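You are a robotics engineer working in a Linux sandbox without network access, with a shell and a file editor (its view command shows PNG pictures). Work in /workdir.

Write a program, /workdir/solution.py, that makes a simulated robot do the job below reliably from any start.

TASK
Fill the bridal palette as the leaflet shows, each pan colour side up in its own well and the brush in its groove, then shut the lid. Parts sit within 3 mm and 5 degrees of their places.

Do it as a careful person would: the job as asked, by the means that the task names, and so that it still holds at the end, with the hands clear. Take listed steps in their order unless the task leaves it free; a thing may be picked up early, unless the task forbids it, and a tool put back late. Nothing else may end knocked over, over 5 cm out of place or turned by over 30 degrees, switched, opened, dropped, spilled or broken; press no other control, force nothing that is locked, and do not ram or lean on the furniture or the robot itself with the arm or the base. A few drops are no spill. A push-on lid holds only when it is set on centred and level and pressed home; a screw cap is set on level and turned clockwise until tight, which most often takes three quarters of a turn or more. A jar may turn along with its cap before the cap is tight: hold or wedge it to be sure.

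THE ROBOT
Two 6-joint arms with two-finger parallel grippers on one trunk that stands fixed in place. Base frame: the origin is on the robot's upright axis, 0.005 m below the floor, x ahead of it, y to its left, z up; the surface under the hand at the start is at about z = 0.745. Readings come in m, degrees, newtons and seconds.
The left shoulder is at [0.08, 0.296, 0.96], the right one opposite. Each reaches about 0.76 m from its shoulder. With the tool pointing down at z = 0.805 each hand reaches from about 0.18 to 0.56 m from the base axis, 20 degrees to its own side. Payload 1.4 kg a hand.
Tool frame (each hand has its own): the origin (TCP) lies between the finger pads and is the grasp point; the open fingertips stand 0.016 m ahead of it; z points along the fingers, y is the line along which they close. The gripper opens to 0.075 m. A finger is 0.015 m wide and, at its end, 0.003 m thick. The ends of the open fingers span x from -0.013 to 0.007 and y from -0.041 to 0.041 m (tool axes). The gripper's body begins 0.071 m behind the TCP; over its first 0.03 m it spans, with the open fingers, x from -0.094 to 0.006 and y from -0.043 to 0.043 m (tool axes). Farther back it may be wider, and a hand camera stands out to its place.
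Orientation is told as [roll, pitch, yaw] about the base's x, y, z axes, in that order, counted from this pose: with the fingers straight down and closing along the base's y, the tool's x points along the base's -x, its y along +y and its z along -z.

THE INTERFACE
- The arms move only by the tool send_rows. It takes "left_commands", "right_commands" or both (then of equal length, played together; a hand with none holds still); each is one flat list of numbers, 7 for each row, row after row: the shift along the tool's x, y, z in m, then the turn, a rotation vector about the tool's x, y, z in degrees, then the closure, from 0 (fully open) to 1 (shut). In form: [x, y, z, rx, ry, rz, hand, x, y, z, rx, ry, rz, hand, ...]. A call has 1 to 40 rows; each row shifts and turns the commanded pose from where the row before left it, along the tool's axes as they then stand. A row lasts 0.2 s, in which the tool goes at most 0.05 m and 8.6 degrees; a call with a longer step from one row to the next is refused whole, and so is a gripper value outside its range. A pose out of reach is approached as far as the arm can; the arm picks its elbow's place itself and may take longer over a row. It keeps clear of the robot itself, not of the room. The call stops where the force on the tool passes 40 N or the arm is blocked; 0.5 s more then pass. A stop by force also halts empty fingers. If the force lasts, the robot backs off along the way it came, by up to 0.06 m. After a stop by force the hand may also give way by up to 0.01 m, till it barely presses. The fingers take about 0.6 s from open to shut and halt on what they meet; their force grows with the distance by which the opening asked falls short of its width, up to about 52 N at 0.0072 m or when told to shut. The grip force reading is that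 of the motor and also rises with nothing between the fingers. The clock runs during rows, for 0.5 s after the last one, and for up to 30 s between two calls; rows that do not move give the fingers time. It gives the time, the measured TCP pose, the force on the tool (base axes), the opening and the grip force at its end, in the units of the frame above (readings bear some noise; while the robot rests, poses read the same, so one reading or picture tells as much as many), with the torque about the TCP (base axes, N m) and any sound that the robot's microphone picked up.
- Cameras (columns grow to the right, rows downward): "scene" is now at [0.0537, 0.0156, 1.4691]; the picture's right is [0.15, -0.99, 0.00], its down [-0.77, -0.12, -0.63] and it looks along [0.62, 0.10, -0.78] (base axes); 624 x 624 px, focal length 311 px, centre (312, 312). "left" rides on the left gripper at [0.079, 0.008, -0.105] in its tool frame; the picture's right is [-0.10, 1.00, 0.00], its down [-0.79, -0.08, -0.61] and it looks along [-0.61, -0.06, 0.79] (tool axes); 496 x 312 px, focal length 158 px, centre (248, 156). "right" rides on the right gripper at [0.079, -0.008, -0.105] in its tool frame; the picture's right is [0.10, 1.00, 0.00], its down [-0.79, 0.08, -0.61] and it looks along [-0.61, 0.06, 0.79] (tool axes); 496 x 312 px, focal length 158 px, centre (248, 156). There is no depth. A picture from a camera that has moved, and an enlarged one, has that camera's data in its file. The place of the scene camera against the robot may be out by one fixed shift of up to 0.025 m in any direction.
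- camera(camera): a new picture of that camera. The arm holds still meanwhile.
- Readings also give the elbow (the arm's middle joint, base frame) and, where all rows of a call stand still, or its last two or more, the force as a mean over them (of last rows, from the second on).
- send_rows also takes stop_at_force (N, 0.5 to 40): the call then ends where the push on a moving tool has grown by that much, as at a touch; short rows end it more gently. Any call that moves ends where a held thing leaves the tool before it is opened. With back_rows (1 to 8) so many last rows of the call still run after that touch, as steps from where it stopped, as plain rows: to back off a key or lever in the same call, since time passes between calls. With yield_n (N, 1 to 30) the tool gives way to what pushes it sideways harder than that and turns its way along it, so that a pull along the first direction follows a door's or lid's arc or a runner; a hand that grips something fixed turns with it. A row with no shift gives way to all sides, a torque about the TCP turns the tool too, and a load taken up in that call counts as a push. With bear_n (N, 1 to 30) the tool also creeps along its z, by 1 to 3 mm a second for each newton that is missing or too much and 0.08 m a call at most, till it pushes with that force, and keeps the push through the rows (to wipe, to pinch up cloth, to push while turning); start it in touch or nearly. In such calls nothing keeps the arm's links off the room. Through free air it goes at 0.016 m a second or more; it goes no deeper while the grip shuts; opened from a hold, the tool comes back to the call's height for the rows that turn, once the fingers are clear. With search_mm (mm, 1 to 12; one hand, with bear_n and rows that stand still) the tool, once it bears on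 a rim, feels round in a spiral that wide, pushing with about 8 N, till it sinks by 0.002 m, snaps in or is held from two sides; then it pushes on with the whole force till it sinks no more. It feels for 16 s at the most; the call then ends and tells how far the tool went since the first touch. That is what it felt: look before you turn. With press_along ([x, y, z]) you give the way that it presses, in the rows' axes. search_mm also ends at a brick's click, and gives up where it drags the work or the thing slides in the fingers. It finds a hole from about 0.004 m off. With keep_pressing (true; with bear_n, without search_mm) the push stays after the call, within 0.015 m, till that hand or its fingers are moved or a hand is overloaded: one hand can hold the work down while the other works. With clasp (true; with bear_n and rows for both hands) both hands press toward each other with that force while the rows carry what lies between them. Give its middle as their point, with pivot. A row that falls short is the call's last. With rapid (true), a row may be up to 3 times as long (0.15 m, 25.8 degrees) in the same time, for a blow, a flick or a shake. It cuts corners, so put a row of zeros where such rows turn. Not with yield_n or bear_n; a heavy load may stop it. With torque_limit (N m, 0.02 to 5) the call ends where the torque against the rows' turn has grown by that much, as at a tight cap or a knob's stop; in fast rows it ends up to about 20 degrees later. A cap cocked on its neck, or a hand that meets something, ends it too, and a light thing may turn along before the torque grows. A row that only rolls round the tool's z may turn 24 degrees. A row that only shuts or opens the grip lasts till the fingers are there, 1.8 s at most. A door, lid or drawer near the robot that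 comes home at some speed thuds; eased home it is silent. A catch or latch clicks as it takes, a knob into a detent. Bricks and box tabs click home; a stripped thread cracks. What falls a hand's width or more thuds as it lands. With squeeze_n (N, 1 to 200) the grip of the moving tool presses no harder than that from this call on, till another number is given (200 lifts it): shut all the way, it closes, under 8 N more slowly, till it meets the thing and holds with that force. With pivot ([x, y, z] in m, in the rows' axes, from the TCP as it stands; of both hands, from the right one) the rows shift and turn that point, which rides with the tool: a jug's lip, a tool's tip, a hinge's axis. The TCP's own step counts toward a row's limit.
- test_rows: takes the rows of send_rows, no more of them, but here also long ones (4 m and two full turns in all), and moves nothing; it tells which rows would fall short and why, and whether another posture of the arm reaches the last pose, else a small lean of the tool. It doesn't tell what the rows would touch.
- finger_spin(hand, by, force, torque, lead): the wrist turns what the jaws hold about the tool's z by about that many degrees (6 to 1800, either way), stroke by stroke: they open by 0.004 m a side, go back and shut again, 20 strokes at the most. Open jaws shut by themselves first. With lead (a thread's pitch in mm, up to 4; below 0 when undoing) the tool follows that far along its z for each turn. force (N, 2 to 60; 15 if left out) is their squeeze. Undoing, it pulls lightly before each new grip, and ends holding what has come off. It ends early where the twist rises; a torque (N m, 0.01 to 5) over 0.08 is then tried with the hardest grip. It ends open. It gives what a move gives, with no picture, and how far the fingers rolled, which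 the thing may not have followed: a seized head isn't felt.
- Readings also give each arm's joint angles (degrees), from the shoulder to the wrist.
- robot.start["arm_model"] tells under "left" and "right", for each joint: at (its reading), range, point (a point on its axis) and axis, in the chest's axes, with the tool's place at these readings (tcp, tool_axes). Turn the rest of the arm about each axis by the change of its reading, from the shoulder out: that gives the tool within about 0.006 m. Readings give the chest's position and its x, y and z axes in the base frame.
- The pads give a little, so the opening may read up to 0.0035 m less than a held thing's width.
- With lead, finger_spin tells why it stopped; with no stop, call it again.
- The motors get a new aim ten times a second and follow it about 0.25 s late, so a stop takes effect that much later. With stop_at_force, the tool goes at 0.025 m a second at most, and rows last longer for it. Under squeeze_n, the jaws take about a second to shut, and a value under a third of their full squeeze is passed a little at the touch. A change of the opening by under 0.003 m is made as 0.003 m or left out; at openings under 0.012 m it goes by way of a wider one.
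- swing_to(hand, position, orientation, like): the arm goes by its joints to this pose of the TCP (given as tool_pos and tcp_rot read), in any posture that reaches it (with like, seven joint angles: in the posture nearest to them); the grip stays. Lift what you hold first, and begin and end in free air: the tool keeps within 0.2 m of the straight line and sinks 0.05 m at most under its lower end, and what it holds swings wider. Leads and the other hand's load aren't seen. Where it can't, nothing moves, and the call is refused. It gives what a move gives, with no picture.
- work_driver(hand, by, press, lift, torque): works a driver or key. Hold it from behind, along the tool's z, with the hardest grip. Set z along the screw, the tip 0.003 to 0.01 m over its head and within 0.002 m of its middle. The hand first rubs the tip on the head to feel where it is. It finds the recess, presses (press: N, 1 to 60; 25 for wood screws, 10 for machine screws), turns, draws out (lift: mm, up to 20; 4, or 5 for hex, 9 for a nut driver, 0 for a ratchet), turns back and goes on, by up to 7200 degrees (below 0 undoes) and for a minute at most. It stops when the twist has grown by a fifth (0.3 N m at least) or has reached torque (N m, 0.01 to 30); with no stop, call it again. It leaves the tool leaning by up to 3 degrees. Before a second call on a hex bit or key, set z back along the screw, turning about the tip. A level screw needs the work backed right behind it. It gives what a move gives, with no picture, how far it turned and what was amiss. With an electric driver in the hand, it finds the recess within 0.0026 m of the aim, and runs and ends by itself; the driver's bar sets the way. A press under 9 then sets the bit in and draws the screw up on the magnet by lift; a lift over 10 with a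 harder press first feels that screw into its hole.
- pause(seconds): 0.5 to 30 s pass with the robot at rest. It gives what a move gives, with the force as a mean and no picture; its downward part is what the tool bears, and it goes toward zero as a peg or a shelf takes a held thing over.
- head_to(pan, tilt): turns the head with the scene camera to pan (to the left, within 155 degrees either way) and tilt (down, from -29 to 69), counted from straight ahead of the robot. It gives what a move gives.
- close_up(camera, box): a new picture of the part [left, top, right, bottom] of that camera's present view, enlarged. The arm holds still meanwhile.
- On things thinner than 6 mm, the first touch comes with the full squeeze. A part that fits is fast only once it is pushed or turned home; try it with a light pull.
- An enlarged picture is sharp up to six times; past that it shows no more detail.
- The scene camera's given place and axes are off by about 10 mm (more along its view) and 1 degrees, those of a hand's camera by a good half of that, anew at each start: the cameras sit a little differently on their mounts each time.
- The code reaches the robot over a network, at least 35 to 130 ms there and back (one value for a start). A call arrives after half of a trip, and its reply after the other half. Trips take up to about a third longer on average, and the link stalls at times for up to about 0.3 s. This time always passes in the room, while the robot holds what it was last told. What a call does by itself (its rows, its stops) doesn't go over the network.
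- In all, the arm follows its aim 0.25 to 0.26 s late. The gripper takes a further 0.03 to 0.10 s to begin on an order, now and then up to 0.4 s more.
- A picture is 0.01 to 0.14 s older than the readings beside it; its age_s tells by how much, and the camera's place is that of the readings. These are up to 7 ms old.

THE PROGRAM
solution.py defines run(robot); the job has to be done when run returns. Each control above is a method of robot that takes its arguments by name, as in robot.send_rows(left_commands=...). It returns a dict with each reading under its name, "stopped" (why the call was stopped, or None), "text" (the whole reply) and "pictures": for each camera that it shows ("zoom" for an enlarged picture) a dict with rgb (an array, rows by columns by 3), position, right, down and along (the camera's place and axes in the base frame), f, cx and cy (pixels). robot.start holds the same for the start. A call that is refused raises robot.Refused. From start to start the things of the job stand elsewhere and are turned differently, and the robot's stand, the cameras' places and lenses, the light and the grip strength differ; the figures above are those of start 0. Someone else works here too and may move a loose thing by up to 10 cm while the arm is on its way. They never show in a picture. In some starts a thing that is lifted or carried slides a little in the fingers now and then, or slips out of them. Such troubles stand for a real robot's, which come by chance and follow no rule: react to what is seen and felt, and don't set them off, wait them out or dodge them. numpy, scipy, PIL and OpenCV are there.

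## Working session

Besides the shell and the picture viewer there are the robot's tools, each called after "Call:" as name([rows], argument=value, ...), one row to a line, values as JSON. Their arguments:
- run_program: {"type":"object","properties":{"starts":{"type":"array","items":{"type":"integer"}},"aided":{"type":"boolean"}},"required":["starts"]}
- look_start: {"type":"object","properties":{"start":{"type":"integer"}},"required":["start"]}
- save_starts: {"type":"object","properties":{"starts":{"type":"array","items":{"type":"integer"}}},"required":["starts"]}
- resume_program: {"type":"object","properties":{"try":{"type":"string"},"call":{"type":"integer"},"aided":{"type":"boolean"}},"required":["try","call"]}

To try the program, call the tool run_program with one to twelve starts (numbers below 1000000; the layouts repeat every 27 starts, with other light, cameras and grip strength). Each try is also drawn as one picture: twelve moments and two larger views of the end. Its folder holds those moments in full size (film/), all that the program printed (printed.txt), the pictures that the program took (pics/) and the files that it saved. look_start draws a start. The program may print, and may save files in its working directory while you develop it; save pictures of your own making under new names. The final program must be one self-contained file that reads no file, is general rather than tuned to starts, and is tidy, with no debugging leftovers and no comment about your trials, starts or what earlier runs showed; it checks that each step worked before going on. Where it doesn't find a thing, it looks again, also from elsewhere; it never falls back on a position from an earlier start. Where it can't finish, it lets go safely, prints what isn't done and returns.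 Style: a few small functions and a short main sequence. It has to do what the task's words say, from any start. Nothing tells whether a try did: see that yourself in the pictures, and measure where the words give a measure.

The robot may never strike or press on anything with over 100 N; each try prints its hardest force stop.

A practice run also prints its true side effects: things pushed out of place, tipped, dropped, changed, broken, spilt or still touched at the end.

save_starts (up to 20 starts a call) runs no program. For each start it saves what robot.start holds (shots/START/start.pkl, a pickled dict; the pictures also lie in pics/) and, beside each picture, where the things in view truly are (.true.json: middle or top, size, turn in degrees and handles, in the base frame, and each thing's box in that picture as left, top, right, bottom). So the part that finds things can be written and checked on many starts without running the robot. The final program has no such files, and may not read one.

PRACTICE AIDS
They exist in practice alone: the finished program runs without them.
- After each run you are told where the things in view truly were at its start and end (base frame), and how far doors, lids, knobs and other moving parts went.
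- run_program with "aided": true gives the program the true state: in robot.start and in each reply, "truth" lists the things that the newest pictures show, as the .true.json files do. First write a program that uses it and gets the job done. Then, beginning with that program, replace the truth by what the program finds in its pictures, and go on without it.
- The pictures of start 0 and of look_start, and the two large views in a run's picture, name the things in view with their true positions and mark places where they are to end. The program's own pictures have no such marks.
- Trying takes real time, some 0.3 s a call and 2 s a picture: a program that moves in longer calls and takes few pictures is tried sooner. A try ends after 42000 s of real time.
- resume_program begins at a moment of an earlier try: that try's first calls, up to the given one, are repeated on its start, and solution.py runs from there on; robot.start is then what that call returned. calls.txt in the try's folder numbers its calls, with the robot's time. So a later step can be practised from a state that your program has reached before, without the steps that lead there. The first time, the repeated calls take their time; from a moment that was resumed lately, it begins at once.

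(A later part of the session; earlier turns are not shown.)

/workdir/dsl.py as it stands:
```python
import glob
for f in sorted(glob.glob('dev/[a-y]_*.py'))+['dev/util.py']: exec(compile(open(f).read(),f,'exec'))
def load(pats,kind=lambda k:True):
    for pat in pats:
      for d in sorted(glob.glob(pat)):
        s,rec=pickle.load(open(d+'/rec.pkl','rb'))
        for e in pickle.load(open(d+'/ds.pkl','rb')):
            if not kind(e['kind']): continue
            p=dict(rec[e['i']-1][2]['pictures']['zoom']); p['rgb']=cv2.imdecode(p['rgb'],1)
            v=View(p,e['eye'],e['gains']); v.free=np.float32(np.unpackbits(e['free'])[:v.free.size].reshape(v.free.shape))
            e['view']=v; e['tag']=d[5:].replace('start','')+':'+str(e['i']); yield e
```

```bash
cd /workdir && cat dev/e_scene.py dev/f_plan.py
```

```text
# ---------------------------------------------------------------- the table from above

CELL = 2 * MM
MAP_X, MAP_Y = np.arange(0.1, 0.8, CELL), np.arange(-0.62, 0.62, CELL)
MARGINS = (1, 2, 4, 8)                      # in cells: the widenings of the height map that a pose is tried against


def cells(points):
    """The map's column and row for points on the table."""
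    return (points[..., 1::-1] - (MAP_Y[0], MAP_X[0])) / CELL


def cell_point(index, height):
    row, column = np.unravel_index(index, (len(MAP_X), len(MAP_Y)))
    return np.array([MAP_X[row], MAP_Y[column], height])


def lookup(layer, points):
    columns, rows = np.moveaxis(np.int32(np.round(cells(points))), -1, 0)
    return layer[np.clip(rows, 0, len(MAP_X) - 1), np.clip(columns, 0, len(MAP_Y) - 1)]


def paint(layer, pixels, value):
    return cv2.fillConvexPoly(layer, cv2.convexHull(np.int32(np.round(pixels))), value)


def from_above(views, height):
    """The views' colours on the map's cells at that height, and where any of them shows the cell."""
    points = np.stack(np.broadcast_arrays(MAP_X[:, None], MAP_Y, height), axis=-1)
    colours, shown = np.zeros(points.shape, np.float32), np.zeros(points.shape[:2], bool)
    for view in views:
        pixels = view.project(points)
        free = sample(view.free, pixels) > 0.9
        colours[free] = sample(view.rgb, pixels)[free]
        shown |= free
    return colours, shown


def matches(layer, shapes, yaws, height, count):
    """The level poses at which a layer best matches the shapes, given as (points, weight) and painted in turn."""
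    reach = int(max(norm(points[:, :2], axis=1).max() for points, _ in shapes) / CELL) + 1
    scores = []
    for yaw in yaws:
        kernel = np.zeros((2 * reach + 1, 2 * reach + 1), np.float32)
        for points, weight in shapes:
            paint(kernel, carry(level((0, 0, 0), yaw), points)[:, 1::-1] / CELL + reach, weight)
        kernel /= np.where(kernel > 0, kernel[kernel > 0].sum(), -kernel[kernel < 0].sum())
        scores.append(cv2.filter2D(np.float32(layer), -1, kernel, borderType=cv2.BORDER_REPLICATE))
    scores, found = np.array(scores), []
    for _ in range(count):
        turn, index = divmod(np.argmax(scores), layer.size)
        found.append((level(cell_point(index, height), yaws[turn]), scores.max()))
        row, column = np.unravel_index(index, layer.shape)
        scores[np.abs(wrap(yaws - yaws[turn])) < np.pi / 2, max(0, row - 12):row + 13, max(0, column - 12):column + 13] = -1
    return found


def tilted(place, angle):
    """The pose itself, and tipped by that angle to six sides."""
    return [place] + [place @ pose(axes=spin(axis * angle)) for axis in circle(1, 6)[0]]


def is_seated(name, inside, distance=2.5 * MM):
    """Whether a part with this pose in the palette's frame lies at its place."""
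    error = inv(seat(name)) @ inside
    if name == "brush":
        return norm(error[:3, 3]) < distance + 1 * MM and error[0, 0] > np.cos(2.5 * DEG)
    turned = name in SQUARES and abs(wrap(heading(error), np.pi / 2)) > 5 * DEG
    return norm(error[:3, 3]) < distance and slope(error) < 5 * DEG and not turned


class Scene:
    """What the scene camera last showed: the palette, the parts, and how high everything else stands."""

    def __init__(self, robot):
        self.robot = robot
        self.camera = Camera(robot, "scene")
        self.eye = camera_pose(self.camera.whole)
        self.table, self.levelled = 0.745, False
        self.palette, self.lid = None, LID_OPEN
        self.parts, self.filled = {}, {}

    def look(self, points):
        return self.camera.view(self.eye, points)

    def turn_head(self, pan, tilt):
        self.robot.head_to(pan=pan, tilt=tilt)
        self.eye, self.levelled = camera_pose(self.robot.camera(camera="scene")["pictures"]["scene"]), False

    def survey(self, other_views=()):
        views = [self.look(lattice((0.2, 0.76), (0.02 * -side, 0.58 * side), (self.table,))) for side in (-1, 1)]
        self.find_palette(views)
        for view in views:
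            view.place = self.eye
        views = [*views, *other_views]
        for view in views:
            view.cover(carry(self.palette @ lid_pose(self.lid), lid_body(4 * MM)))
        self.parts = {name: self.palette @ inside for name, inside in self.filled.items()}
        colours, _ = from_above(views, self.table + 16 * MM)
        for name in LEAFLET:
            if name not in self.filled:
                self.find_part(name, views, colours)
        self.map_ground(views[:2])

    def find_palette(self, views):
        colours, shown = from_above(views, self.table + PALETTE[2])
        colours[~shown | (MAP_X < 0.22)[:, None]] = WOOD
        dark = -np.clip(2 * colours.max(axis=2) - colours.min(axis=2), 0.3, 0.8)
        wells = [(carry(seat(name), body(name, -2 * MM)), -2) for name in list(LEAFLET)[:-1]]
        shapes = [(base_body(14 * MM) - (0, 14 * MM, 0), -1), (base_body(), 1), *wells]
        model = palette_model(self.filled)
        for guess, _ in matches(dark, shapes, np.arange(0, 360, 4) * DEG, self.table + PALETTE[2], 3):
            view = self.look(carry(guess, base_body(25 * MM)))
            guess = seek(view, model, guess, 10 * MM, (0,) if self.levelled else np.linspace(-0.04, 0.04, 5))
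            place, quality = fit(view, model, guess, (0.03, 0.1))
            if quality > 0.55:
                break
        else:
            raise Trouble("the palette is not to be seen")
        self.filled = {}
        for name in LEAFLET:
            inside, quality = self.fit_on(view, name, place @ seat(name), 8 * DEG)
            if quality > 0.6 and is_seated(name, inv(place) @ inside):
                self.filled[name] = pose((inv(place) @ inside + seat(name))[:3, 3] / 2)
        if not self.levelled:
            self.eye = level(place[:3, 3], heading(place)) @ inv(place) @ self.eye
            self.table, self.levelled = place[2, 3] - PALETTE[2], True
        self.palette = level(self.along_sight(self.eye, place, self.table + PALETTE[2])[:3, 3], heading(place))

    def find_lid(self):
        """Whether the lid lies flat on the palette; if it does, it tells anew where the palette stands."""
        top = self.palette[2, 3]
        colours, _ = from_above([self.look(carry(self.palette, base_body(0.12)))], top + LID_THICKNESS)
        yaws = heading(self.palette) + np.arange(-40, 41, 2) * DEG
        (place, score), = matches(likeness(colours, "lid"), [(base_body(14 * MM), -1), (base_body(), 1)], yaws, top, 1)
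        tr("NOTE lid score", score, diff(place, self.palette))
        if score > 0.55:
            self.palette = place
        return score > 0.55

    @staticmethod
    def along_sight(eye, place, height):
        """The pose moved along the line of sight to that height."""
        sight = place[:3, 3] - eye[:3, 3]
        return pose(sight * (height - place[2, 3]) / sight[2]) @ place

    def fit_on(self, view, name, guess, tilt):
        """Fits a part that lies about as high as guessed and may be tilted by about that much."""
        starts = [guess] if name == "brush" or not tilt else tilted(guess, tilt)
        fits = [fit(view, part_model(name), start, (4 * MM, 0.2), (8, 5, 3, 3, 3)) for start in starts]
        place, quality = max(fits, key=lambda result: result[1] - 0.1 * slope(result[0]))
        return self.along_sight(view.place, place, guess[2, 3]), quality

    def find_part(self, name, views, colours):
        yaws = np.arange(0, 180, 4) if name == "brush" else np.arange(0, 90, 10) if name in SQUARES else np.zeros(1)
        shapes = [(body(name, 7 * MM), -1), (body(name), 1)]
        if name == "brush":
            shapes = [(points * (0.77, 1, 1), weight) for points, weight in shapes]
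        best = 0.8
        layer = likeness(colours, name) * (np.clip((colours.max(axis=2) - 0.6) / 0.2, 0, 1) if name == "cream" else 1)
        for guess, score in matches(layer, shapes, yaws * DEG, self.table + 16 * MM, 3):
            if score < 0.15:
                continue
            if name == "brush":
                guess = self.point_brush(guess, colours)
            view = max(views, key=lambda view: sample(view.free, view.project(carry(guess, body(name)))).sum())
            place, quality = self.fit_on(view, name, guess, 22 * DEG)
            if quality + score > best:
                self.parts[name], best = place, quality + score

    @staticmethod
    def point_brush(handle, colours):
        """The brush's pose from that of its handle: the dark bristles lie beyond one end of it."""
        ways = [handle @ level((0, 0, 0), yaw) @ pose((15 * MM, 0, 0)) for yaw in (0, np.pi)]
        head = lattice(np.arange(40, 64, 2), (-9, 0, 9), (0,)).reshape(-1, 3, 3) * MM
        blues = [sample(colours, cells(carry(way, head)))[..., 2] + 0.02 for way in ways]
        return ways[np.argmin([np.median(blue[:, 1] / blue[:, ::2].max(axis=1)) for blue in blues])]

    def map_ground(self, views):
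        """Maps the boards, and whatever else is neither bare table, palette nor part."""
        for view in views:
            view.cover(carry(self.palette, base_body(4 * MM)))
            for name, place in self.parts.items():
                view.cover(carry(place, body(name, 4 * MM)))
        colours, shown = from_above(views, self.table + BOARD_HEIGHT)
        light = colours.max(axis=2)
        felt = np.uint8((likeness(colours, "felt") > 0.5) & (light > 0.3))
        boards = np.zeros_like(felt)
        solid = cv2.morphologyEx(felt, cv2.MORPH_OPEN, disc(2))
        joined = solid.copy()
        for name, place in self.parts.items():
            paint(joined, cells(carry(place, body(name, 12 * MM))), 1)
        labels = cv2.connectedComponents(joined)[1] * solid
        for label in np.unique(labels)[1:]:
            paint(boards, np.argwhere(labels == label)[:, ::-1], 1)
        boards = cv2.dilate(boards & (felt | ~shown), disc(2))
        other = np.uint8(shown & (felt == 0) & ((likeness(colours, "wood") < 0.5) | (light < 0.25)))
        other = cv2.morphologyEx(other, cv2.MORPH_OPEN, np.ones((3, 3)))
        self.ground = np.float32(self.table + np.maximum(boards * BOARD_HEIGHT, other * 21 * MM))
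        for name, place in self.parts.items():
            if name not in self.filled:
                under = carry(place, body(name, -4 * MM))
                on_palette = np.all(np.abs(carry(inv(self.palette), place[:3, 3])[:2]) < PALETTE[:2])
                floor = PALETTE[2] if on_palette else BOARD_HEIGHT * min(1, 2 * lookup(boards, under).mean())
                floor = max(floor, half_width(name) * np.sin(slope(place)))
                self.parts[name] = self.along_sight(self.eye, place, self.table + floor + stand(name))

    def relief(self, without=None):
        """Height maps of all things but one, widened by each of MARGINS."""
        hulls = [carry(place, body(name)) for name, place in self.parts.items()
                 if name != without and not (without == "palette" and name in self.filled)]
        if without != "palette":
            lid = self.palette @ lid_pose(self.lid)
            hulls.append(carry(self.palette, base_body()))
            hulls += [carry(lid, (lid_body() - (0, k * LID_LENGTH, 0)) / (1, 20, 1)) for k in range(20)]
        heights = self.ground.copy()
        for hull in hulls:
            heights = np.maximum(heights, paint(np.zeros_like(heights), cells(hull), hull[:, 2].max()))
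        return [cv2.dilate(heights, disc(margin)) for margin in MARGINS]


# ---------------------------------------------------------------- choosing grips and ways

ROOMS = np.array([18, 12, 8]) * MM          # by how much the fingers may open wider than a part
RELEASE = 5 * MM
RELAY_COST = 3.0                            # what it is worth to avoid putting a part down on the way


def crowding(relief, places, opening):
    """A cost of hand poses that grows as the fingers, the gripper's body or its camera come near to things."""
    fingers = carry(places, finger_points(opening, np.array([0, 4, 9, 15, 30, 55]) * MM).reshape(-1, 3))
    bulk = carry(places, BULK)
    cost = 4 * np.exp(np.minimum((lookup(relief[-1], bulk) - bulk[..., 2]).max(axis=-1) / (8 * MM), 4))
    for heights, weight in zip(relief, (5, 1.2, 0.4, 0.1)):
        depths = np.clip((lookup(heights, fingers) - fingers[..., 2]) / (3 * MM), 0, 1)
        cost = cost + weight * (0.7 * depths.max(axis=-1) + 0.06 * depths.sum(axis=-1))
    return cost


def grips(name):
    """Hand poses in the part's frame, by symmetry and kind, and how awkward each kind is."""
    kinds = lattice(*(((0, np.pi), (-0.04, -0.02, -0.005, 0.02)) if name == "brush" else ((0,), (0,))),
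                    np.arange(-21, 73, 3) * DEG)
    places = []
    for yaw, along, lean in kinds:
        depth = (3 if name == "brush" else 7) + 14 * min(0, np.sin(lean))
        tip = np.array([4 * np.sin(lean) - 7 * np.cos(lean), 0, -depth]) * MM
        places.append(level((along, 0, 0), yaw) @ hand_pose(tip, 0, lean))
    leans = kinds[:, 2] / DEG
    awkward = np.abs(leans - 15) / 40 + np.maximum(0, -leans) / 8 + np.abs(kinds[:, 1] + 0.005) / 0.05
    return symmetries(name)[:, None] @ np.array(places), awkward


def laying_cost(hand, relief, name, places):
    """A cost of hand poses for laying a part in; under a strong lean the camera sees the wells badly."""
    places = raised(places, 4 * MM)
    lean = np.arccos(np.clip(-places[..., 2, 2], -1, 1))
    return (hand.strain(places) + crowding(relief, places, 2 * half_width(name) + 1 * MM) / 2
            + (np.maximum(0, lean - 24 * DEG) / (6 * DEG)) ** 2)


def best_grip(scene, hands, name, part, relief, relay_cost):
    """The cost, hand, grip and opening that serve best to take the part and then to lay it in."""
    holds, awkward = grips(name)
    choices = []
    for hand in hands:
        laying = laying_cost(hand, relief, name, scene.palette @ seat(name) @ holds).min(axis=0)
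        base = awkward + np.minimum(laying, relay_cost) + hand.strain(part @ holds)
        likely = base < base.min() + 15
        for rank, opening in enumerate(2 * half_width(name) + ROOMS):
            costs = base[likely] + crowding(relief, part @ holds[likely], opening) + 0.4 * rank
            choices.append((costs.min(), hand, holds[likely][np.argmin(costs)], opening))
    return min(choices, key=lambda choice: choice[0])


def relay_pose(scene, hands, hand):
    """Where a hand best puts its part on the bare table, to be taken anew."""
    name, held = hand.holding
    relief, grip = scene.relief(name), inv(held)
    lean = np.clip(np.arctan2(-grip[2, 0], -grip[2, 2]), 0, 38 * DEG)
    drop = carry(hand_pose((0, 0, 0), 0, lean) @ held, body(name))[:, 2].min()
    places = np.array([hand_pose((x, y, scene.table - drop), yaw, lean) for x, y, yaw in
                       lattice(np.arange(0.25, 0.5, 0.025), np.arange(-0.4, 0.41, 0.04), np.arange(0, 360, 20) * DEG)])
    extent = body(name, 22 * MM).max(axis=0)
    around = carry(places @ held, lattice(np.linspace(-1, 1, 9), np.linspace(-1, 1, 5), (0,)) * extent)
    taken = lookup(relief[2], around) > scene.table + 2 * MM
    costs = (hand.strain(places) + crowding(relief, places, 2 * half_width(name) + ROOMS[0])
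             + 2 * taken.any(axis=1) + 30 * taken.mean(axis=1) + norm(places[:, :2, 3] - (0.32, 0), axis=1) / 0.15)
    shortlist = [index for turn in range(18) for index in turn + 18 * np.argsort(costs[turn::18])[:4] if costs[index] < 50]
    best, least = None, np.inf
    for index in sorted(shortlist, key=lambda index: costs[index]):
        if costs[index] < least:
            part = places[index] @ held
            cost = costs[index] + best_grip(scene, hands, name, level(part[:3, 3], heading(part)), relief, 10)[0]
            if cost < least:
                best, least = places[index], cost
    if best is None:
        raise Trouble(f"there is no room to put the {name} down")
    return best


def travel(scene, hand, target):
    """Takes a hand to the target, clear of everything; a part is carried low."""
    name, held = hand.holding or (None, None)
    heights = scene.relief(name)[-1]
    points = np.vstack([BULK, *finger_points(WIDEST, (0, 0.04)), *([carry(held, body(name))] if name else [])])
    clearance = 12 * MM if name else 40 * MM
    choices = []
    for height, bend in lattice((0.04, 0.06, 0.09, 0.13, 0.17), (0.0, 0.05, -0.04, 0.1)):
        first, last = (hand.over(end, max(0, scene.table + height - end[2, 3])) for end in (hand.place, target))
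        halfway = forward(hand.side, (inverse(hand.side, first) + inverse(hand.side, last)) / 2)
        halfway[:3, 3] = (first + last)[:3, 3] / 2 - (bend, 0, 0)
        way = np.array([blend(end, halfway, share) for end in (first, last) for share in np.linspace(0, 1, 12)])
        swept = carry(way, points)
        lack = max(0, clearance - (swept[..., 2] - lookup(heights, swept)).min())
        choices.append((500 * lack + 20 * height + 4 * abs(bend) + max(3, hand.strain(way).max()), first, halfway, last))
    hand.go(*min(choices, key=lambda choice: choice[0])[1:], target)
```

```bash
cd /workdir && cat dev/g_parts.py dev/h_palette.py dev/i_main.py
```

```text
# ---------------------------------------------------------------- handling the parts

def sight_palette(scene, hand, points, span):
    """Corrects the hand's pose by how its camera sees the palette, which may be off by the span."""
    view = hand.look(points)
    if hand.holding:
        view.cover(carry(hand.place @ hand.holding[1], body(hand.holding[0], 2 * MM)))
    model = palette_model(scene.filled)
    guess = seek(view, model, scene.palette, span, np.linspace(-span, span, 5))
    seen, quality = fit(view, model, guess, (0.03, 0.1), (20, 14, 10, 7, 5, 3, 3, 3)[0 if span > 0.01 else 2:])
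    if quality < (0.62 if span > 0.01 else 0.52):
        raise Trouble("the palette is not where it was")
    hand.correct(scene.palette @ inv(seen) @ hand.place)


def visit_palette(scene, hand, lookout):
    """Takes a hand to a pose over the palette and corrects it there."""
    travel(scene, hand, lookout)
    span = 30 * MM if hand.corrections else 45 * MM
    sight_palette(scene, hand, carry(scene.palette, base_body(span)), span)
    hand.remember()


def sight_part(hand, name, guess, span):
    """The pose at which a hand's camera sees a part, which may be off by the span."""
    view = hand.look(carry(guess, body(name, span + 3 * MM)))
    model = part_model(name)
    guess = seek(view, model, guess, span, np.linspace(-span, span, 5))
    starts = [guess] if name == "brush" else tilted(guess, 12 * DEG)
    fits = [fit(view, model, start, (0.02, 0.2), (16, 12, 8, 5, 3, 3, 3)) for start in starts]
    seen, quality = max(fits, key=lambda result: result[1] - 0.3 * slope(inv(guess) @ result[0]))
    if quality < 0.5:
        raise Trouble(f"the {name} is not where it was")
    if name == "brush":
        across = np.cross(guess[:3, 2], seen[:3, 0])
        across /= norm(across)
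        seen[:3, 1:3] = np.c_[across, np.cross(seen[:3, 0], across)]
    return seen


def close_in(hand, name, part, span):
    """Corrects the hand's pose by a lying part, and returns the part's pose as that hand's camera sees it."""
    seen = sight_part(hand, name, part, span)
    shift = pose((part - seen)[:3, 3])
    hand.correct(shift @ hand.place)
    return shift @ seen


def check_hold(hand):
    """Measures anew how the part sits between the fingers."""
    name, held = hand.holding
    if not hand.still_holds():
        raise Trouble(f"the {name} is not in the fingers")
    for span in (6 * MM, 18 * MM):
        with suppress(Trouble):
            hand.holding = name, inv(hand.place) @ sight_part(hand, name, hand.place @ held, span)
            return
    raise Trouble(f"the {name} sits badly in the fingers")


def pick(scene, hands, name, relay_cost):
    if name not in scene.parts:
        raise Trouble(f"the {name} is not to be seen")
    part, relief = scene.parts[name], scene.relief(name)
    cost, hand, grip, opening = best_grip(scene, hands, name, part, relief, relay_cost)
    if cost > 90:
        raise Trouble(f"the {name} is out of reach")
    hand.spread(WIDEST)
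    travel(scene, hand, hand.over(part @ grip, 70 * MM))
    part = close_in(hand, name, part, 30 * MM if hand.corrections else 45 * MM)
    _, _, grip, opening = best_grip(scene, [hand], name, part, relief, relay_cost)
    hand.spread(opening)
    hand.go(hand.over(part @ grip, 60 * MM), raised(part @ grip, 25 * MM))
    part = close_in(hand, name, part, 8 * MM)
    for _ in range(4):
        hand.go(part @ grip, stride=0.01)
        part = close_in(hand, name, part, 5 * MM)
        if np.all(np.abs((inv(part) @ hand.place - grip)[:3, 3]) < np.array([2.5, 2.5, 1.5]) * MM):
            break
    hand.work_fingers(0, squeeze_n=20)
    hand.holding = name, inv(hand.place) @ part
    hand.go(raised(hand.place, 25 * MM), stride=0.01)
    check_hold(hand)
    return hand


def let_go(hand, room):
    hand.holding = None
    hand.work_fingers(hand.opening + room)
    hand.go(raised(hand.place, 15 * MM), hand.over(hand.place, 50 * MM), stride=0.012)


def put_down(scene, hands, hand):
    target = relay_pose(scene, hands, hand)
    travel(scene, hand, raised(target, 22 * MM))
    hand.touch_down(raised(target, 4 * MM), 24 * MM)
    let_go(hand, ROOMS[1])


def lay_in(scene, hand, goal):
    name = hand.holding[0]
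    visit_palette(scene, hand, hand.over(goal @ inv(hand.holding[1]), 45 * MM))
    near = carry(scene.palette, base_body()) if name == "brush" else carry(goal, circle(65 * MM)[0])
    hand.go(raised(goal @ inv(hand.holding[1]), 22 * MM), stride=0.01)
    check_hold(hand)
    target = raised(goal @ inv(hand.holding[1]), WELL_DEPTH + 2 * MM)
    sight_palette(scene, hand, near, 8 * MM)
    for _ in range(5):
        hand.go(target, stride=0.01)
        sight_palette(scene, hand, near, 5 * MM)
        error = (hand.place - target)[:3, 3]
        if norm(error[:2]) < 1.2 * MM and error[2] < 4 * MM:
            break
    hand.go(raised(hand.place, -(error[2] + 5 * MM)), stride=0.005)
    AFTER(scene, hand, near)
    let_go(hand, RELEASE)


def place_part(scene, hands, name, attempt):
    """Takes a part, unless a hand has one already, and lays it in, or else where it can be taken better."""
    holder = next((hand for hand in hands if hand.holding), None)
    hand = holder or pick(scene, hands, name, RELAY_COST * attempt)
    name, held = hand.holding
    goals = scene.palette @ seat(name) @ symmetries(name)
    costs = laying_cost(hand, scene.relief(name), name, goals @ inv(held))
    if costs.min() > RELAY_COST * attempt + 1.5 or (holder and attempt % 3 == 0):
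        put_down(scene, hands, hand)
    else:
        lay_in(scene, hand, goals[np.argmin(costs)])

# ---------------------------------------------------------------- handling the palette

LID_TIPPED = 60 * DEG                       # from here on the lid can be pushed down without shifting the base
ASIDE = 35 * MM                             # how far toward its own side the hand works on the lid


def stance_cost(stances):
    """How unhandy it is for both arms to have the palette at (x, y, yaw)."""
    x, y, yaw = np.moveaxis(stances, -1, 0)
    return ((x - 0.365) / 0.04) ** 2 + np.exp((0.33 - x) / 0.015) + (y / 0.09) ** 2 + np.abs(wrap(yaw + np.pi / 2)) / (10 * DEG)


def sliding_way(scene):
    """Free poses of the palette, one after another, that lead to a handier one; none if it stands well."""
    relief = scene.relief("palette")
    start = np.array([*scene.palette[:2, 3], heading(scene.palette)])
    outline = np.vstack([rectangle(*PALETTE[:2], 48)[0], base_body()]) * (1, 1.12, 0) + (0, 8 * MM, 0)
    lid = carry(lid_pose(scene.lid), lid_body())

    def spots(stances, points):
        flat = (points[:, 0] + 1j * points[:, 1]) * np.exp(1j * stances[..., 2:])
        return np.stack([flat.real + stances[..., :1], flat.imag + stances[..., 1:2]], axis=-1)

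    def blocked(stances, heights=relief[2]):
        return ((lookup(heights, spots(stances, outline)) > scene.table + 2 * MM).sum(axis=-1)
                + (spots(stances, lid)[..., 0] > max(0.6, spots(start, lid)[:, 0].max() + 5 * MM)).sum(axis=-1))

    def between(first, last):
        return first + np.linspace(0, 1, 16)[:, None, None] * (last - first)

    facing = start[2] + wrap(-np.pi / 2 - start[2])
    yaws = np.r_[np.linspace(start[2], facing, 4), facing - 10 * DEG, facing + 10 * DEG]
    stances = lattice(np.arange(0.28, 0.56, 0.01), start[1] + np.arange(-0.18, 0.181, 0.006), yaws)
    stances = stances[blocked(stances) == 0]
    first_legs = stances[np.all(np.diff(blocked(between(start, stances)), axis=0) <= 0, axis=0)]
    goals = stances[stance_cost(stances) < stance_cost(start) - 2]
    costs = stance_cost(goals) + 0.5 * blocked(goals, relief[-1])
    for goal in goals[np.argsort(costs)][:min(600, np.sum(costs < stance_cost(start) - 1.5))]:
        halts = first_legs[blocked(between(first_legs, goal)).sum(axis=0) == 0]
        if len(halts):
            lengths = sum(norm((halts - end) * (1, 1, 0.1), axis=1) ** 2 for end in (start, goal))
            grazes = sum(blocked(between(halts, end), relief[-1]).sum(axis=0) for end in (start, goal))
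            halt = halts[np.argmin(lengths + 0.0005 * grazes)]
            way = np.vstack([between(start, halt), between(halt, goal)[1:]])[:, 0]
            return np.array([level((x, y, scene.palette[2, 3]), yaw) for x, y, yaw in way])
    return None


def draw_palette(scene, hands, way):
    """Pinches the palette between two empty wells and slides it as far along the way as that grip allows."""
    relief, choices = scene.relief(), []
    for rank, pair in enumerate((("green", "purple"), ("gold", "brown"), ("cream", "pink"), ("purple", "brown"))):
        first, second = (seat(name)[:3, 3] * (1, 1, 0) for name in pair)
        opening = min(WIDEST, norm(second - first) - 4 * MM)
        for hand, (yaw, lean) in itertools.product(hands, lattice((-90, 90), range(0, 44, 4)) * DEG):
            middle = level((first + second) / 2, np.arctan2(*(second - first)[1::-1]) + yaw)
            grip = middle @ hand_pose((-5 * MM * np.cos(2 * lean), 0, -WELL_DEPTH), 0, lean)
            strains = np.maximum.accumulate(np.maximum(hand.strain(way @ grip), hand.strain(raised(way @ grip, 25 * MM))))
            count = np.sum(strains < 3)
            if count > 1 and not set(pair) & set(scene.filled):
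                cost = crowding(relief, raised(way[0] @ grip, 8 * MM), opening) + strains[count - 1] - 0.4 * count
                choices.append((cost + 2 * lean + 0.4 * rank, hand, way[:count] @ grip, opening))
    if not choices:
        raise Trouble("no hand can draw the palette")
    _, hand, places, opening = min(choices, key=lambda choice: choice[0])
    hand.spread(opening)
    visit_palette(scene, hand, hand.over(places[0], 70 * MM))
    hand.go(raised(places[0], 20 * MM), stride=0.015)
    sight_palette(scene, hand, carry(scene.palette, base_body(8 * MM)), 8 * MM)
    hand.go(raised(places[0], -1 * MM), stride=0.015)
    hand.work_fingers(0, squeeze_n=30)
    lead = np.zeros(3)
    for leg in np.array_split(places, min(len(places), 5)):
        hand.go(*pose(lead) @ leg[::-2][::-1], stride=0.015)
        lead[:2] = np.clip(lead[:2] + 0.7 * (leg[-1] - hand.place)[:2, 3], -0.015, 0.015)
    let_go(hand, 12 * MM)


def hold_base(scene, hand):
    """Bears from the side, with shut fingers, on a front corner of the palette, where the lid comes last."""
    side = SIDES[hand.side]
    spot = scene.palette @ hand_pose((-85 * MM * side, -37 * MM, 0), (90 - 62 * side) * DEG, 45 * DEG)
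    lookout = scene.palette @ hand_pose((-70 * MM * side, -25 * MM, 60 * MM), (90 - 45 * side) * DEG, 20 * DEG)
    hand.spread(WIDEST)
    visit_palette(scene, hand, lookout)
    hand.go(raised(spot, 50 * MM))
    sight_palette(scene, hand, carry(scene.palette, base_body(10 * MM)), 10 * MM)
    hand.spread(0)
    hand.go(raised(spot, 12 * MM), stride=0.008)
    hand.touch_down(raised(spot, 4 * MM), 16 * MM)
    hand.bear(15)
    if hand.load < 7 or norm((hand.place - spot)[:3, 3]) > 12 * MM:
        raise Trouble("the palette is not held down")


def on_lid(scene, hand, angle, radius, aside=0.0, beyond=0.0):
    """The hand as upright as it can be on the lid's back, with the fingertips that much beyond where they touch."""
    point = carry(scene.palette @ lid_pose(angle), (-aside * SIDES[hand.side], -radius, LID_THICKNESS))
    yaw = np.arctan2(*(point - arm_root(hand.side))[1::-1])
    leans = np.arange(11, 55) * DEG
    places = np.array([hand_pose(point, yaw, lean) @ pose((0, 0, beyond)) for lean in leans])
    return places[np.argmin(hand.strain(places) + 4 * leans)]


def tip_lid(scene, holder, closer):
    """One hand holds the base while the other reaches behind the lid and tips it over."""
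    hold_base(scene, holder)
    closer.spread(WIDEST)
    visit_palette(scene, closer, on_lid(scene, closer, 85 * DEG, LID_LENGTH + 20 * MM, ASIDE))
    arc = [on_lid(scene, closer, angle, LID_LENGTH, ASIDE, np.interp(angle, (np.pi / 2, LID_OPEN), (20 * MM, 32 * MM)))
           for angle in np.linspace(LID_OPEN, LID_TIPPED, 10)]
    behind = on_lid(scene, closer, LID_OPEN + 7 * DEG, LID_LENGTH + 18 * MM, ASIDE, 32 * MM)
    closer.spread(0)
    closer.go(behind @ pose((0, 0, -75 * MM)), behind, *arc, stride=0.015)
    LOGLID(scene, [holder, closer])
    holder.bear(0)
    outward = pose(-0.08 * SIDES[holder.side] * scene.palette[:3, 0])
    holder.go(holder.place @ pose((0, 0, -15 * MM)), raised(outward @ holder.place, 40 * MM), stride=0.015)
    holder.park()


def lower_lid(scene, hand):
    arc = [on_lid(scene, hand, angle, 112 * MM, ASIDE) for angle in np.linspace(LID_TIPPED, 4 * DEG, 9)]
    hand.go(raised(arc[0], 50 * MM))
    hand.go(*arc, stride=0.012)


def press_lid(scene, hand):
    """Presses on the lid's front edge, harder and harder, until the catch clicks."""
    front = on_lid(scene, hand, 2 * DEG, 118 * MM)
    hand.go(hand.over(front, 0.12), raised(front, 25 * MM))
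    if hand.touch_down(raised(front, 10 * MM), 24 * MM):
        for force in (12, 20, 28, 35):
            if "click" not in hand.heard:
                hand.bear(force)
                LOGLID(scene, [hand, hand])
        hand.bear(0)


def shut_lid(scene, hands):
    holder, closer = hands if scene.palette[1, 3] < 0 else hands[::-1]
    closer.heard = ""
    tip_lid(scene, holder, closer)
    down = False
    for _ in range(5):
        with suppress(Trouble):
            (press_lid if down else lower_lid)(scene, closer)
        closer.park()
        down = scene.find_lid()
        if down and "click" in closer.heard:
            return
    raise Trouble("the lid does not shut")

# ---------------------------------------------------------------- the job

MOST_TRIES = 8


def stand_back(scene, hands):
    """Takes the hands out of the scene camera's sight; one that holds a part stays low."""
    for hand, other in (hands, hands[::-1]):
        hand.recall(other)
        if hand.holding:
            hand.renew_aim()
            travel(scene, hand, hand_pose((0.27, 0.42 * SIDES[hand.side], scene.table + 45 * MM), 0, 0))
        if not hand.still_holds():
            hand.park()


def look_elsewhere(scene, hands, attempt):
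    """Surveys the table with the head turned another way, and with each hand's camera over its half."""
    views = []
    for hand in hands:
        if not hand.holding:
            side = SIDES[hand.side]
            hand.go(hand_pose((0.38 + 0.06 * (attempt % 2), (0.14 + 0.09 * (attempt % 3)) * side, scene.table + 0.17), 0, 0))
            views.append(hand.look(lattice((0.25, 0.75), (-0.1 * side, 0.55 * side), (scene.table,))))
            hand.park()
    scene.turn_head(10 * (-1) ** attempt, 55 + 4 * (attempt % 3))
    scene.survey(views)


def next_step(scene, hands, tries):
    """Looks at everything anew and does what is due. Tells whether more remains that can be done."""
    stand_back(scene, hands)
    seen = False
    with suppress(Trouble):
        scene.survey()
        seen = True
    if not seen:
        tries["look"] += 1
        look_elsewhere(scene, hands, tries["look"])
    if tries["draw"] < 5 and not any(hand.holding for hand in hands) and not scene.filled:
        way = sliding_way(scene)
        if way is not None:
            tries["draw"] += 1
            draw_palette(scene, hands, way)
            return True
    name = min([name for name in LEAFLET if name not in scene.filled and name not in SKIP] or ["lid"], key=lambda name: tries[name] // 5)
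    tries[name] += 1
    if name == "lid":
        shut_lid(scene, hands)
        return False
    if name not in scene.parts and not any(hand.holding for hand in hands):
        look_elsewhere(scene, hands, tries[name])
    place_part(scene, hands, name, tries[name])
    return True


def give_up(scene, hands, reason):
    for hand in hands:
        with suppress(Trouble, scene.robot.Refused):
            if hand.still_holds():
                put_down(scene, hands, hand)
            hand.park()
    undone = [f"the {name} is not laid in" for name in LEAFLET if name not in scene.filled] + ["the lid is not shut"]
    print(f"Not done: {', '.join(undone)}. Last trouble: {reason}.")


def run(robot):
    scene, hands = Scene(robot), [Hand(robot, side) for side in SIDES]
    for hand in hands:
        hand.park()
        hand.sight_fingers()
    tries, reason = Counter(), "a part does not stay in its place"
    while max(tries.values(), default=0) < MOST_TRIES:
        try:
            if not next_step(scene, hands, tries):
                print("The palette is filled and its lid is shut.")
                return
        except (Trouble, robot.Refused) as trouble:
            note_trouble(trouble)
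            reason = str(trouble)
            tries[reason] += 1
    give_up(scene, hands, reason)
```

```bash
cd /workdir && cat dev/util.py dev/z_debug.py sm.py t.sh tmp/pl3.py; ls runs
```

```text
import pickle,json,glob,sys,time
np.set_printoptions(precision=2,suppress=True,linewidth=200)
def overlay(view,model,place,txt='',scale=1,start=None):
    im=np.uint8(255*np.clip(view.rgb*(.6+.4*view.free[...,None]),0,1)**.8)[:,:,::-1].copy()
    if scale!=1: im=cv2.resize(im,None,fx=scale,fy=scale,interpolation=cv2.INTER_CUBIC)
    for p,n,tone in edges_in_view(view,model,place):
        px=view.project(p); o=edge_offsets(view,px,n,tone,3)
        for a,d in zip(px,o):
            if np.abs(a).max()<3000: cv2.circle(im,tuple(np.int32(np.round(((a+.5)*scale-.5)*16))),14,(0,255,0) if abs(d)<1 else (0,0,255) if np.isfinite(d) else (255,128,0),-1,cv2.LINE_AA,4)
    cv2.putText(im,txt,(4,14),0,.5,(0,255,255),1); return im
def grid(ims,cols,out='tmp/a.png',W=1500):
    H=max(i.shape[0] for i in ims);w=max(i.shape[1] for i in ims); g=np.zeros((-(-len(ims)//cols)*H,cols*w,3),np.uint8)
    for k,i in enumerate(ims): r,c=divmod(k,cols); g[r*H:r*H+i.shape[0],c*w:c*w+i.shape[1]]=i
    if g.shape[1]>W: g=cv2.resize(g,None,fx=W/g.shape[1],fy=W/g.shape[1],interpolation=cv2.INTER_AREA)
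    cv2.imwrite(out,g)
def diff(a,b): return np.r_[(a[:3,3]-b[:3,3])*1000,spin_vector(a@inv(b))/DEG]
def mapim(s,views):
    im=np.uint8(255*np.clip(from_above(views,s.table+.016)[0],0,1))[:,:,::-1].copy()
    for k,p in s.parts.items():
        cv2.polylines(im,[cv2.convexHull(np.int32(np.round(cells(carry(p,body(k))))))],True,(0,255,0))
        if k=='brush': cv2.circle(im,tuple(np.int32(cells(carry(p,[.07,0,0])))),3,(0,0,255),-1)
    cv2.polylines(im,[cv2.convexHull(np.int32(cells(carry(s.palette,base_body()))))],True,(0,255,0))
    h=cv2.cvtColor(np.uint8(np.clip((s.relief()[0]-s.table)*7000,0,255)),cv2.COLOR_GRAY2BGR)
    im=np.hstack([im[::-1,::-1],h[::-1,::-1]]).copy()
    for k,p in s.parts.items():
        c=cells(p[:3,3]); cv2.putText(im,f'{k[:3]}{slope(p)/DEG:.0f}',(int(2*len(MAP_Y)-c[0]-12),int(len(MAP_X)-c[1])),0,.33,(0,255,255))
    return im

# ======== dev only
ROUNDS=20
import os,traceback
_T=[]; _REC=[]; _ST={'n':0,'truth':None}; _OUT=globals().get('_OUT','.')
def tr(*a): _T.append(f"[{len(_REC)}] "+' '.join(f'{x:.2f}' if isinstance(x,(float,np.floating)) else str(x) for x in a))
def note_trouble(t): tr('TROUBLE',t)
def _img(im,tag):
    _ST['n']+=1; cv2.imwrite(f"{_OUT}/d{len(_REC):03d}_{tag}.jpg",im,[1,85])
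class _Rec:
    def __init__(s,r): s.r=r; s.start=r.start; s.Refused=r.Refused
    def __getattr__(s,k):
        def f(**a):
            r=getattr(s.r,k)(**a); q=dict(r); q['pictures']={n:{**p,'rgb':cv2.imencode('.png',np.asarray(p['rgb']))[1]} for n,p in (r.get('pictures') or {}).items()}
            _REC.append((k,a,q))
            for x in r:
                if (x in('stopped','heard') or 'out of reach' in x) and r[x]: tr('NOTE',str(r[x])[:110])
            return r
        return f
_fit=fit; _F=[]
def fit(v,m,*a):
    r=_fit(v,m,*a); _F.append((r[1],v,m,r[0])); return r
_DS=[]; _lk=Hand.look
def _look(h,p): _ST['view']=_lk(h,p); return _ST['view']
Hand.look=_look
def _ds(kind,hand,**k): v=_ST['view']; _DS.append(dict(kind=kind,i=len(_REC),eye=v.place,free=np.packbits(v.free>0),gains=hand.camera.gains,side=hand.side,**k))
def _wrap(name,after=None,before=None):
    f=globals()[name]
    def g(*a,**k):
        if before: before(*a)
        r=None
        try: r=f(*a,**k); return r
        finally:
            if after: after(r,*a)
    globals()[name]=g
def _best(tag):
    if not _F: return 0
    q,v,m,X=max(_F,key=lambda x:x[0]); _img(overlay(v,m,X,f'{tag} {q:.2f}'),tag); _F.clear(); return q
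def _rel(scene,hand):
    if not hand.holding: return ''
    n,h=hand.holding; e=inv(scene.palette@seat(n))@hand.place@h
    return f"part-seat {e[:3,3]*1000} tilt {slope(e)/DEG:.1f} yaw {wrap(heading(e),np.pi/2)/DEG:.1f}"
def _b(scene,hand,*a): _F.clear(); _ST['p']=hand.place; _ST['scene']=scene
_wrap('sight_palette',lambda r,scene,hand,p,s:tr('   pal q',_best('pal'),'corr',diff(hand.place,_ST['p']).round(1),_rel(scene,hand)),_b)
_wrap('sight_part',lambda r,hand,n,g,s:tr('   part q',_best(n),'corr',None if r is None else diff(r,g).round(1),None if r is None else f'tilt {slope(r)/DEG:.1f} tip {(hand.place-r)[:3,3]*1000}'),lambda *a:_F.clear())
_wrap('check_hold',lambda r,hand:tr('   hold',hand.opening*1000,hand.holding and hand.holding[1][:3,3]*1000,_rel(_ST['scene'],hand)))
_wrap('sight_palette',lambda r,scene,hand,p,s:_ds('pal',hand,guess=scene.palette,span=s,filled=dict(scene.filled)))
_wrap('sight_part',lambda r,hand,n,g,s:_ds(n,hand,guess=g,span=s,held=bool(hand.holding)))
def _hp(p): return f"{p[:3,3].round(3).tolist()} yaw {heading(p)/DEG:.0f} lean {180-slope(p)/DEG:.0f}"
_wrap('travel',None,lambda scene,hand,t:tr('  travel',hand.side,_hp(t),'strain',hand.strain(t)))
_wrap('place_part',None,lambda s,h,n,c:tr('PART',n))
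_wrap('shut_lid',None,lambda *a:tr('LID'))
_wrap('look_elsewhere',None,lambda *a:tr('NOTE elsewhere'))
_wrap('put_down',None,lambda *a:tr(' put_down'))
_wrap('lay_in',None,lambda *a:tr(' lay_in'))
_wrap('draw_palette',None,lambda s,h,w:tr('DRAW to',w[-1][:2,3].round(3).tolist(),heading(w[-1])/DEG,'via',w[15][:2,3].round(3).tolist(),heading(w[15])/DEG))
_mg=Scene.map_ground
def _map(s,views):
    raw=[View({'rgb':v.rgb*255,'f':v.focus,'cx':v.centre[0]+.5,'cy':v.centre[1]+.5},v.place) for v in views]
    _mg(s,views); _ST['scene']=s; _F.clear(); _img(mapim(s,raw),'map')
    tr('survey pal',s.palette[:3,3].round(3).tolist(),heading(s.palette)/DEG,'missing',[k for k in LEAFLET if k not in s.parts],'filled',len(s.filled),[(k,((p-seat(k))[:2,3]*1000).round(1).tolist(),round(slope(p)/DEG)) for k,p in list(s.filled.items())[-1:]],_ST.get('last') and _truth(_ST['last']))
Scene.map_ground=_map
_sf=Hand.sight_fingers
def _sight(h): m=h.mount.copy(); _sf(h); tr('mount',h.side,(h.mount-m)[:3,3]*1000)
Hand.sight_fingers=_sight
_rng=np.random.default_rng(3)
def DROP(): d=_rng.random()<.5; tr('   touch',d); return d
def JITTER(): return pose((*_rng.uniform(-2.5,2.5,2)*MM,0))
_NAMES='gold orange brown green blue purple pink cream brush'.split()
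def _truth(n):
    for k,a,r in _REC[::-1]:
        t=r.get('truth')
        if k=='close_up' and t: break
    else: return ''
    p=[x for x in t if x['name']=='bridal palette']
    if not p: return ''
    P=level(np.array(p[0]['centre'])+UP*.008,p[0]['yaw']*DEG)@pose((*seat(n)[:2,3],0))
    c=[(carry(inv(P),x['centre'])*1000,x['tilt']) for x in t if x['name'].endswith('w brush' if n=='brush' else ' pan')]
    if not c: return ''
    e,tl=min(c,key=lambda x:norm(x[0])); return f'TRUE {n} {e.round(1)} {tl}'
_lg=let_go
def let_go(h,*a): _ST['last']=h.holding and h.holding[0]; b=h.read; _lg(h,*a); tr('   let_go moved',diff(h.read,b).round(1),h.opening*1000,_ST['last'] and _truth(_ST['last']))
SKIP=()
def AFTER(s,h,n):
    with suppress(Trouble): sight_palette(s,h,n,.008)
def LOGLID(s,hs):
    t=s.robot.camera(camera='scene').get('truth',[])
    tr('lid',[x.get('now') or (x['centre'],x.get('yaw'),x.get('tilt')) for x in t if x['name'] in('palette lid','bridal palette')],*[(carry(inv(s.palette),h.place[:3,3])*1000).round() for h in hs],hs[0].load,hs[1].load,hs[1].heard)
_run=run
def run(robot):
    global _rng; _rng=np.random.default_rng(int(robot.start['left_tool_pos'][0]*1e4))
    try: _run(_Rec(robot))
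    except Exception: tr(traceback.format_exc()); print('CRASH')
    open(_OUT+'/trace.txt','w').write('\n'.join(_T)+'\n')
    pickle.dump(_DS,open(_OUT+'/ds.pkl','wb'))
    if _OUT=='.': pickle.dump((robot.start,_REC),open('rec.pkl','wb'))
# short summary of traces: python3 sm.py runs/011_*
import sys,re
for d in sys.argv[1:]:
    L=open(d+'/trace.txt').read().split('\n'); print('==',d); cur=''; last=''
    for l in L:
        l=re.sub(r' +',' ',l); n,_,t=l.partition(' ')
        if t.startswith(('PART','DRAW','LID')): cur=n+' '+t.replace('PART ','')
        elif t.startswith('travel'): w=t.split(); cur+=f' {w[1][0].upper()}{w[8]}'
        elif t.startswith('put_down'): cur+=' DOWN'
        elif t.startswith('pal q') and 'part-seat' in t: last=t.split('part-seat')[1]
        elif t.startswith(('touch','NOTE')): cur+=' '+t
        elif t.startswith('let_go'): cur+=last; last=''
        elif t.startswith('TROUBLE'): cur+=' !!'+n+t[7:70]; last=''
        elif t.startswith('survey'):
            m=re.search(r'missing (\[.*?\]) filled (\d)',t); print(cur,'->',m[2],m[1] if m[1]!='[]' else '',t[t.index('TRUE'):] if 'TRUE' in t else t[7:t.index('missing')] if 'DRAW' in cur or not cur else ''); cur=''
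        elif not l.startswith('[') or 'Traceback' in l: cur+='\n'+l
    print(cur)
#!/bin/sh
# t.sh run from to : trace lines
awk -F'[][]' -v a=$2 -v b=$3 '$2>=a && $2<=b' runs/$1/trace.txt | sed 's/  */ /g' | cut -c1-${4:-150}
import sys; sys.path.insert(0,'.')
src=open('tmp/pl.py').read().split("if __name__")[0]
for name,new in [('s0','pose(row[:3],'),('s.25','pose(spin(row[3:6]*DEG*.25)@row[:3],'),('s.5','pose(spin(row[3:6]*DEG*.5)@row[:3],'),('r4','pose(row[:3].round(4),')]:
    exec(src.replace('pose(row[:3],',new)); S=[]; C=[]; W=[]
    for d in sys.argv[1:]:
      for h,M in moves(d).items():
        M=[m for m in M if len(m['C'])>4]
        e=np.array([m['C'][-1]-m['q'] for m in M]); dr=np.array([m['C'][-1]-m['C'][-4] for m in M]); mv=np.array([m['q']-m['q0'] for m in M])
        V=[[e[(dr[:,j]*s>.03)&(mv[:,j]*s>.3),j] for s in(1,-1)] for j in range(6)]
        S.append([np.mean([np.mean(np.minimum(1,np.abs(v-np.median(v)))) for v in vv]) for vv in V]); C.append([(np.median(a)+np.median(b))/2 for a,b in V]); W.append([(np.median(a)-np.median(b))/2 for a,b in V])
    print(name,'scatter',(100*np.mean(S,0)).round(),'centre',np.mean(C,0),np.std(C,0),'width',np.mean(W,0),np.std(W,0))
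002_start1
004_start0
005_start0
006_start0
006_start1
006_start2
007_start0
008_start0
008_start18
008_start5
009_start0
010_start0
011_start0
011_start18
011_start22
011_start3
012_start0
012_start22
012_start6
013_start0
014_start0
014_start1
014_start22
014_start6
015_start0
015_start1
015_start22
015_start6
```

```bash
cd /workdir && cat tmp/pl.py; python3 tmp/pl3.py runs/015_* 2>&1 | grep -v Warn | head
```

```text
import sys; sys.path.insert(0,'.')
from dsl import *
P=lambda p,o:pose(p,Rotation.from_euler('xyz',o,degrees=True).as_matrix()@DOWNWARD)
def moves(d):
    s,rec=pickle.load(open(d+'/rec.pkl','rb')); cmd={}; last={}; D={h:[] for h in SIDES}
    for i,(k,a,r) in enumerate(rec):
        if k=='swing_to': cmd[a['hand']]=P(a['position'],a['orientation'])
        for h in SIDES:
            if h+'_tool_pos' not in r: continue
            q=inverse(h,P(r[h+'_tool_pos'],r[h+'_tcp_rot'])@TIP)
            if k=='send_rows' and h+'_commands' in a and h in cmd:
                C=[inverse(h,cmd[h]@TIP)]
                for row in np.reshape(a[h+'_commands'],(-1,7)): cmd[h]=cmd[h]@pose(row[:3],spin(row[3:6]*DEG)); C.append(inverse(h,cmd[h]@TIP))
                if r['stopped'] or 'out of reach' in r['text']: del cmd[h]; continue
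                D[h].append(dict(i=i+1,q0=last[h]/DEG,q=q/DEG,C=np.array(C)/DEG))
            last[h]=q
    return D
if __name__=='__main__':
  A={}
  for d in sys.argv[1:]:
    for h,M in moves(d).items():
        A[d[5:],h]=M
        M=[m for m in M if len(m['C'])>4]
        e=np.array([m['C'][-1]-m['q'] for m in M]); dr=np.array([m['C'][-1]-m['C'][-4] for m in M]); mv=np.array([m['q']-m['q0'] for m in M])
        print(d[9:],h[0],' | '.join('%+.2f±%.2f %+.2f±%.2f'%tuple(x for s in(1,-1) for v in [e[(dr[:,j]*s>.03)&(mv[:,j]*s>.3),j]] for x in(np.median(v),1.48*np.median(np.abs(v-np.median(v))))) for j in range(6)))
  pickle.dump(A,open('tmp/moves.pkl','wb'))
s0 scatter [12. 26. 29. 28. 18. 15.] centre [-0.05 -0.17 -0.   -0.15 -0.02 -0.02] [0.11 0.18 0.27 0.08 0.07 0.17] width [0.35 1.41 0.74 0.68 0.63 0.57] [0.04 0.1  0.03 0.07 0.08 0.12]
s.25 scatter [85. 89. 90. 83. 50. 85.] centre [ 0.59 -9.18  8.54  0.14 -0.09  0.36] [3.13 2.52 2.67 1.31 0.77 2.79] width [ 3.38  0.74 -0.11  1.2   0.38  2.47] [2.42 1.05 1.28 0.41 0.31 1.19]
s.5 scatter [91. 92. 94. 89. 70. 89.] centre [  0.59 -17.01  13.76   1.7   -0.27   0.3 ] [7.82 5.33 3.96 3.46 1.48 6.49] width [ 6.62 -0.25  0.13  0.64  0.05  4.74] [4.45 2.24 1.9  0.96 0.67 2.71]
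r4 scatter [11. 24. 26. 27. 18. 14.] centre [-0.03 -0.19 -0.06 -0.08 -0.01 -0.01] [0.11 0.07 0.18 0.1  0.07 0.15] width [0.34 1.4  0.74 0.67 0.63 0.55] [0.04 0.09 0.03 0.05 0.08 0.09]
```

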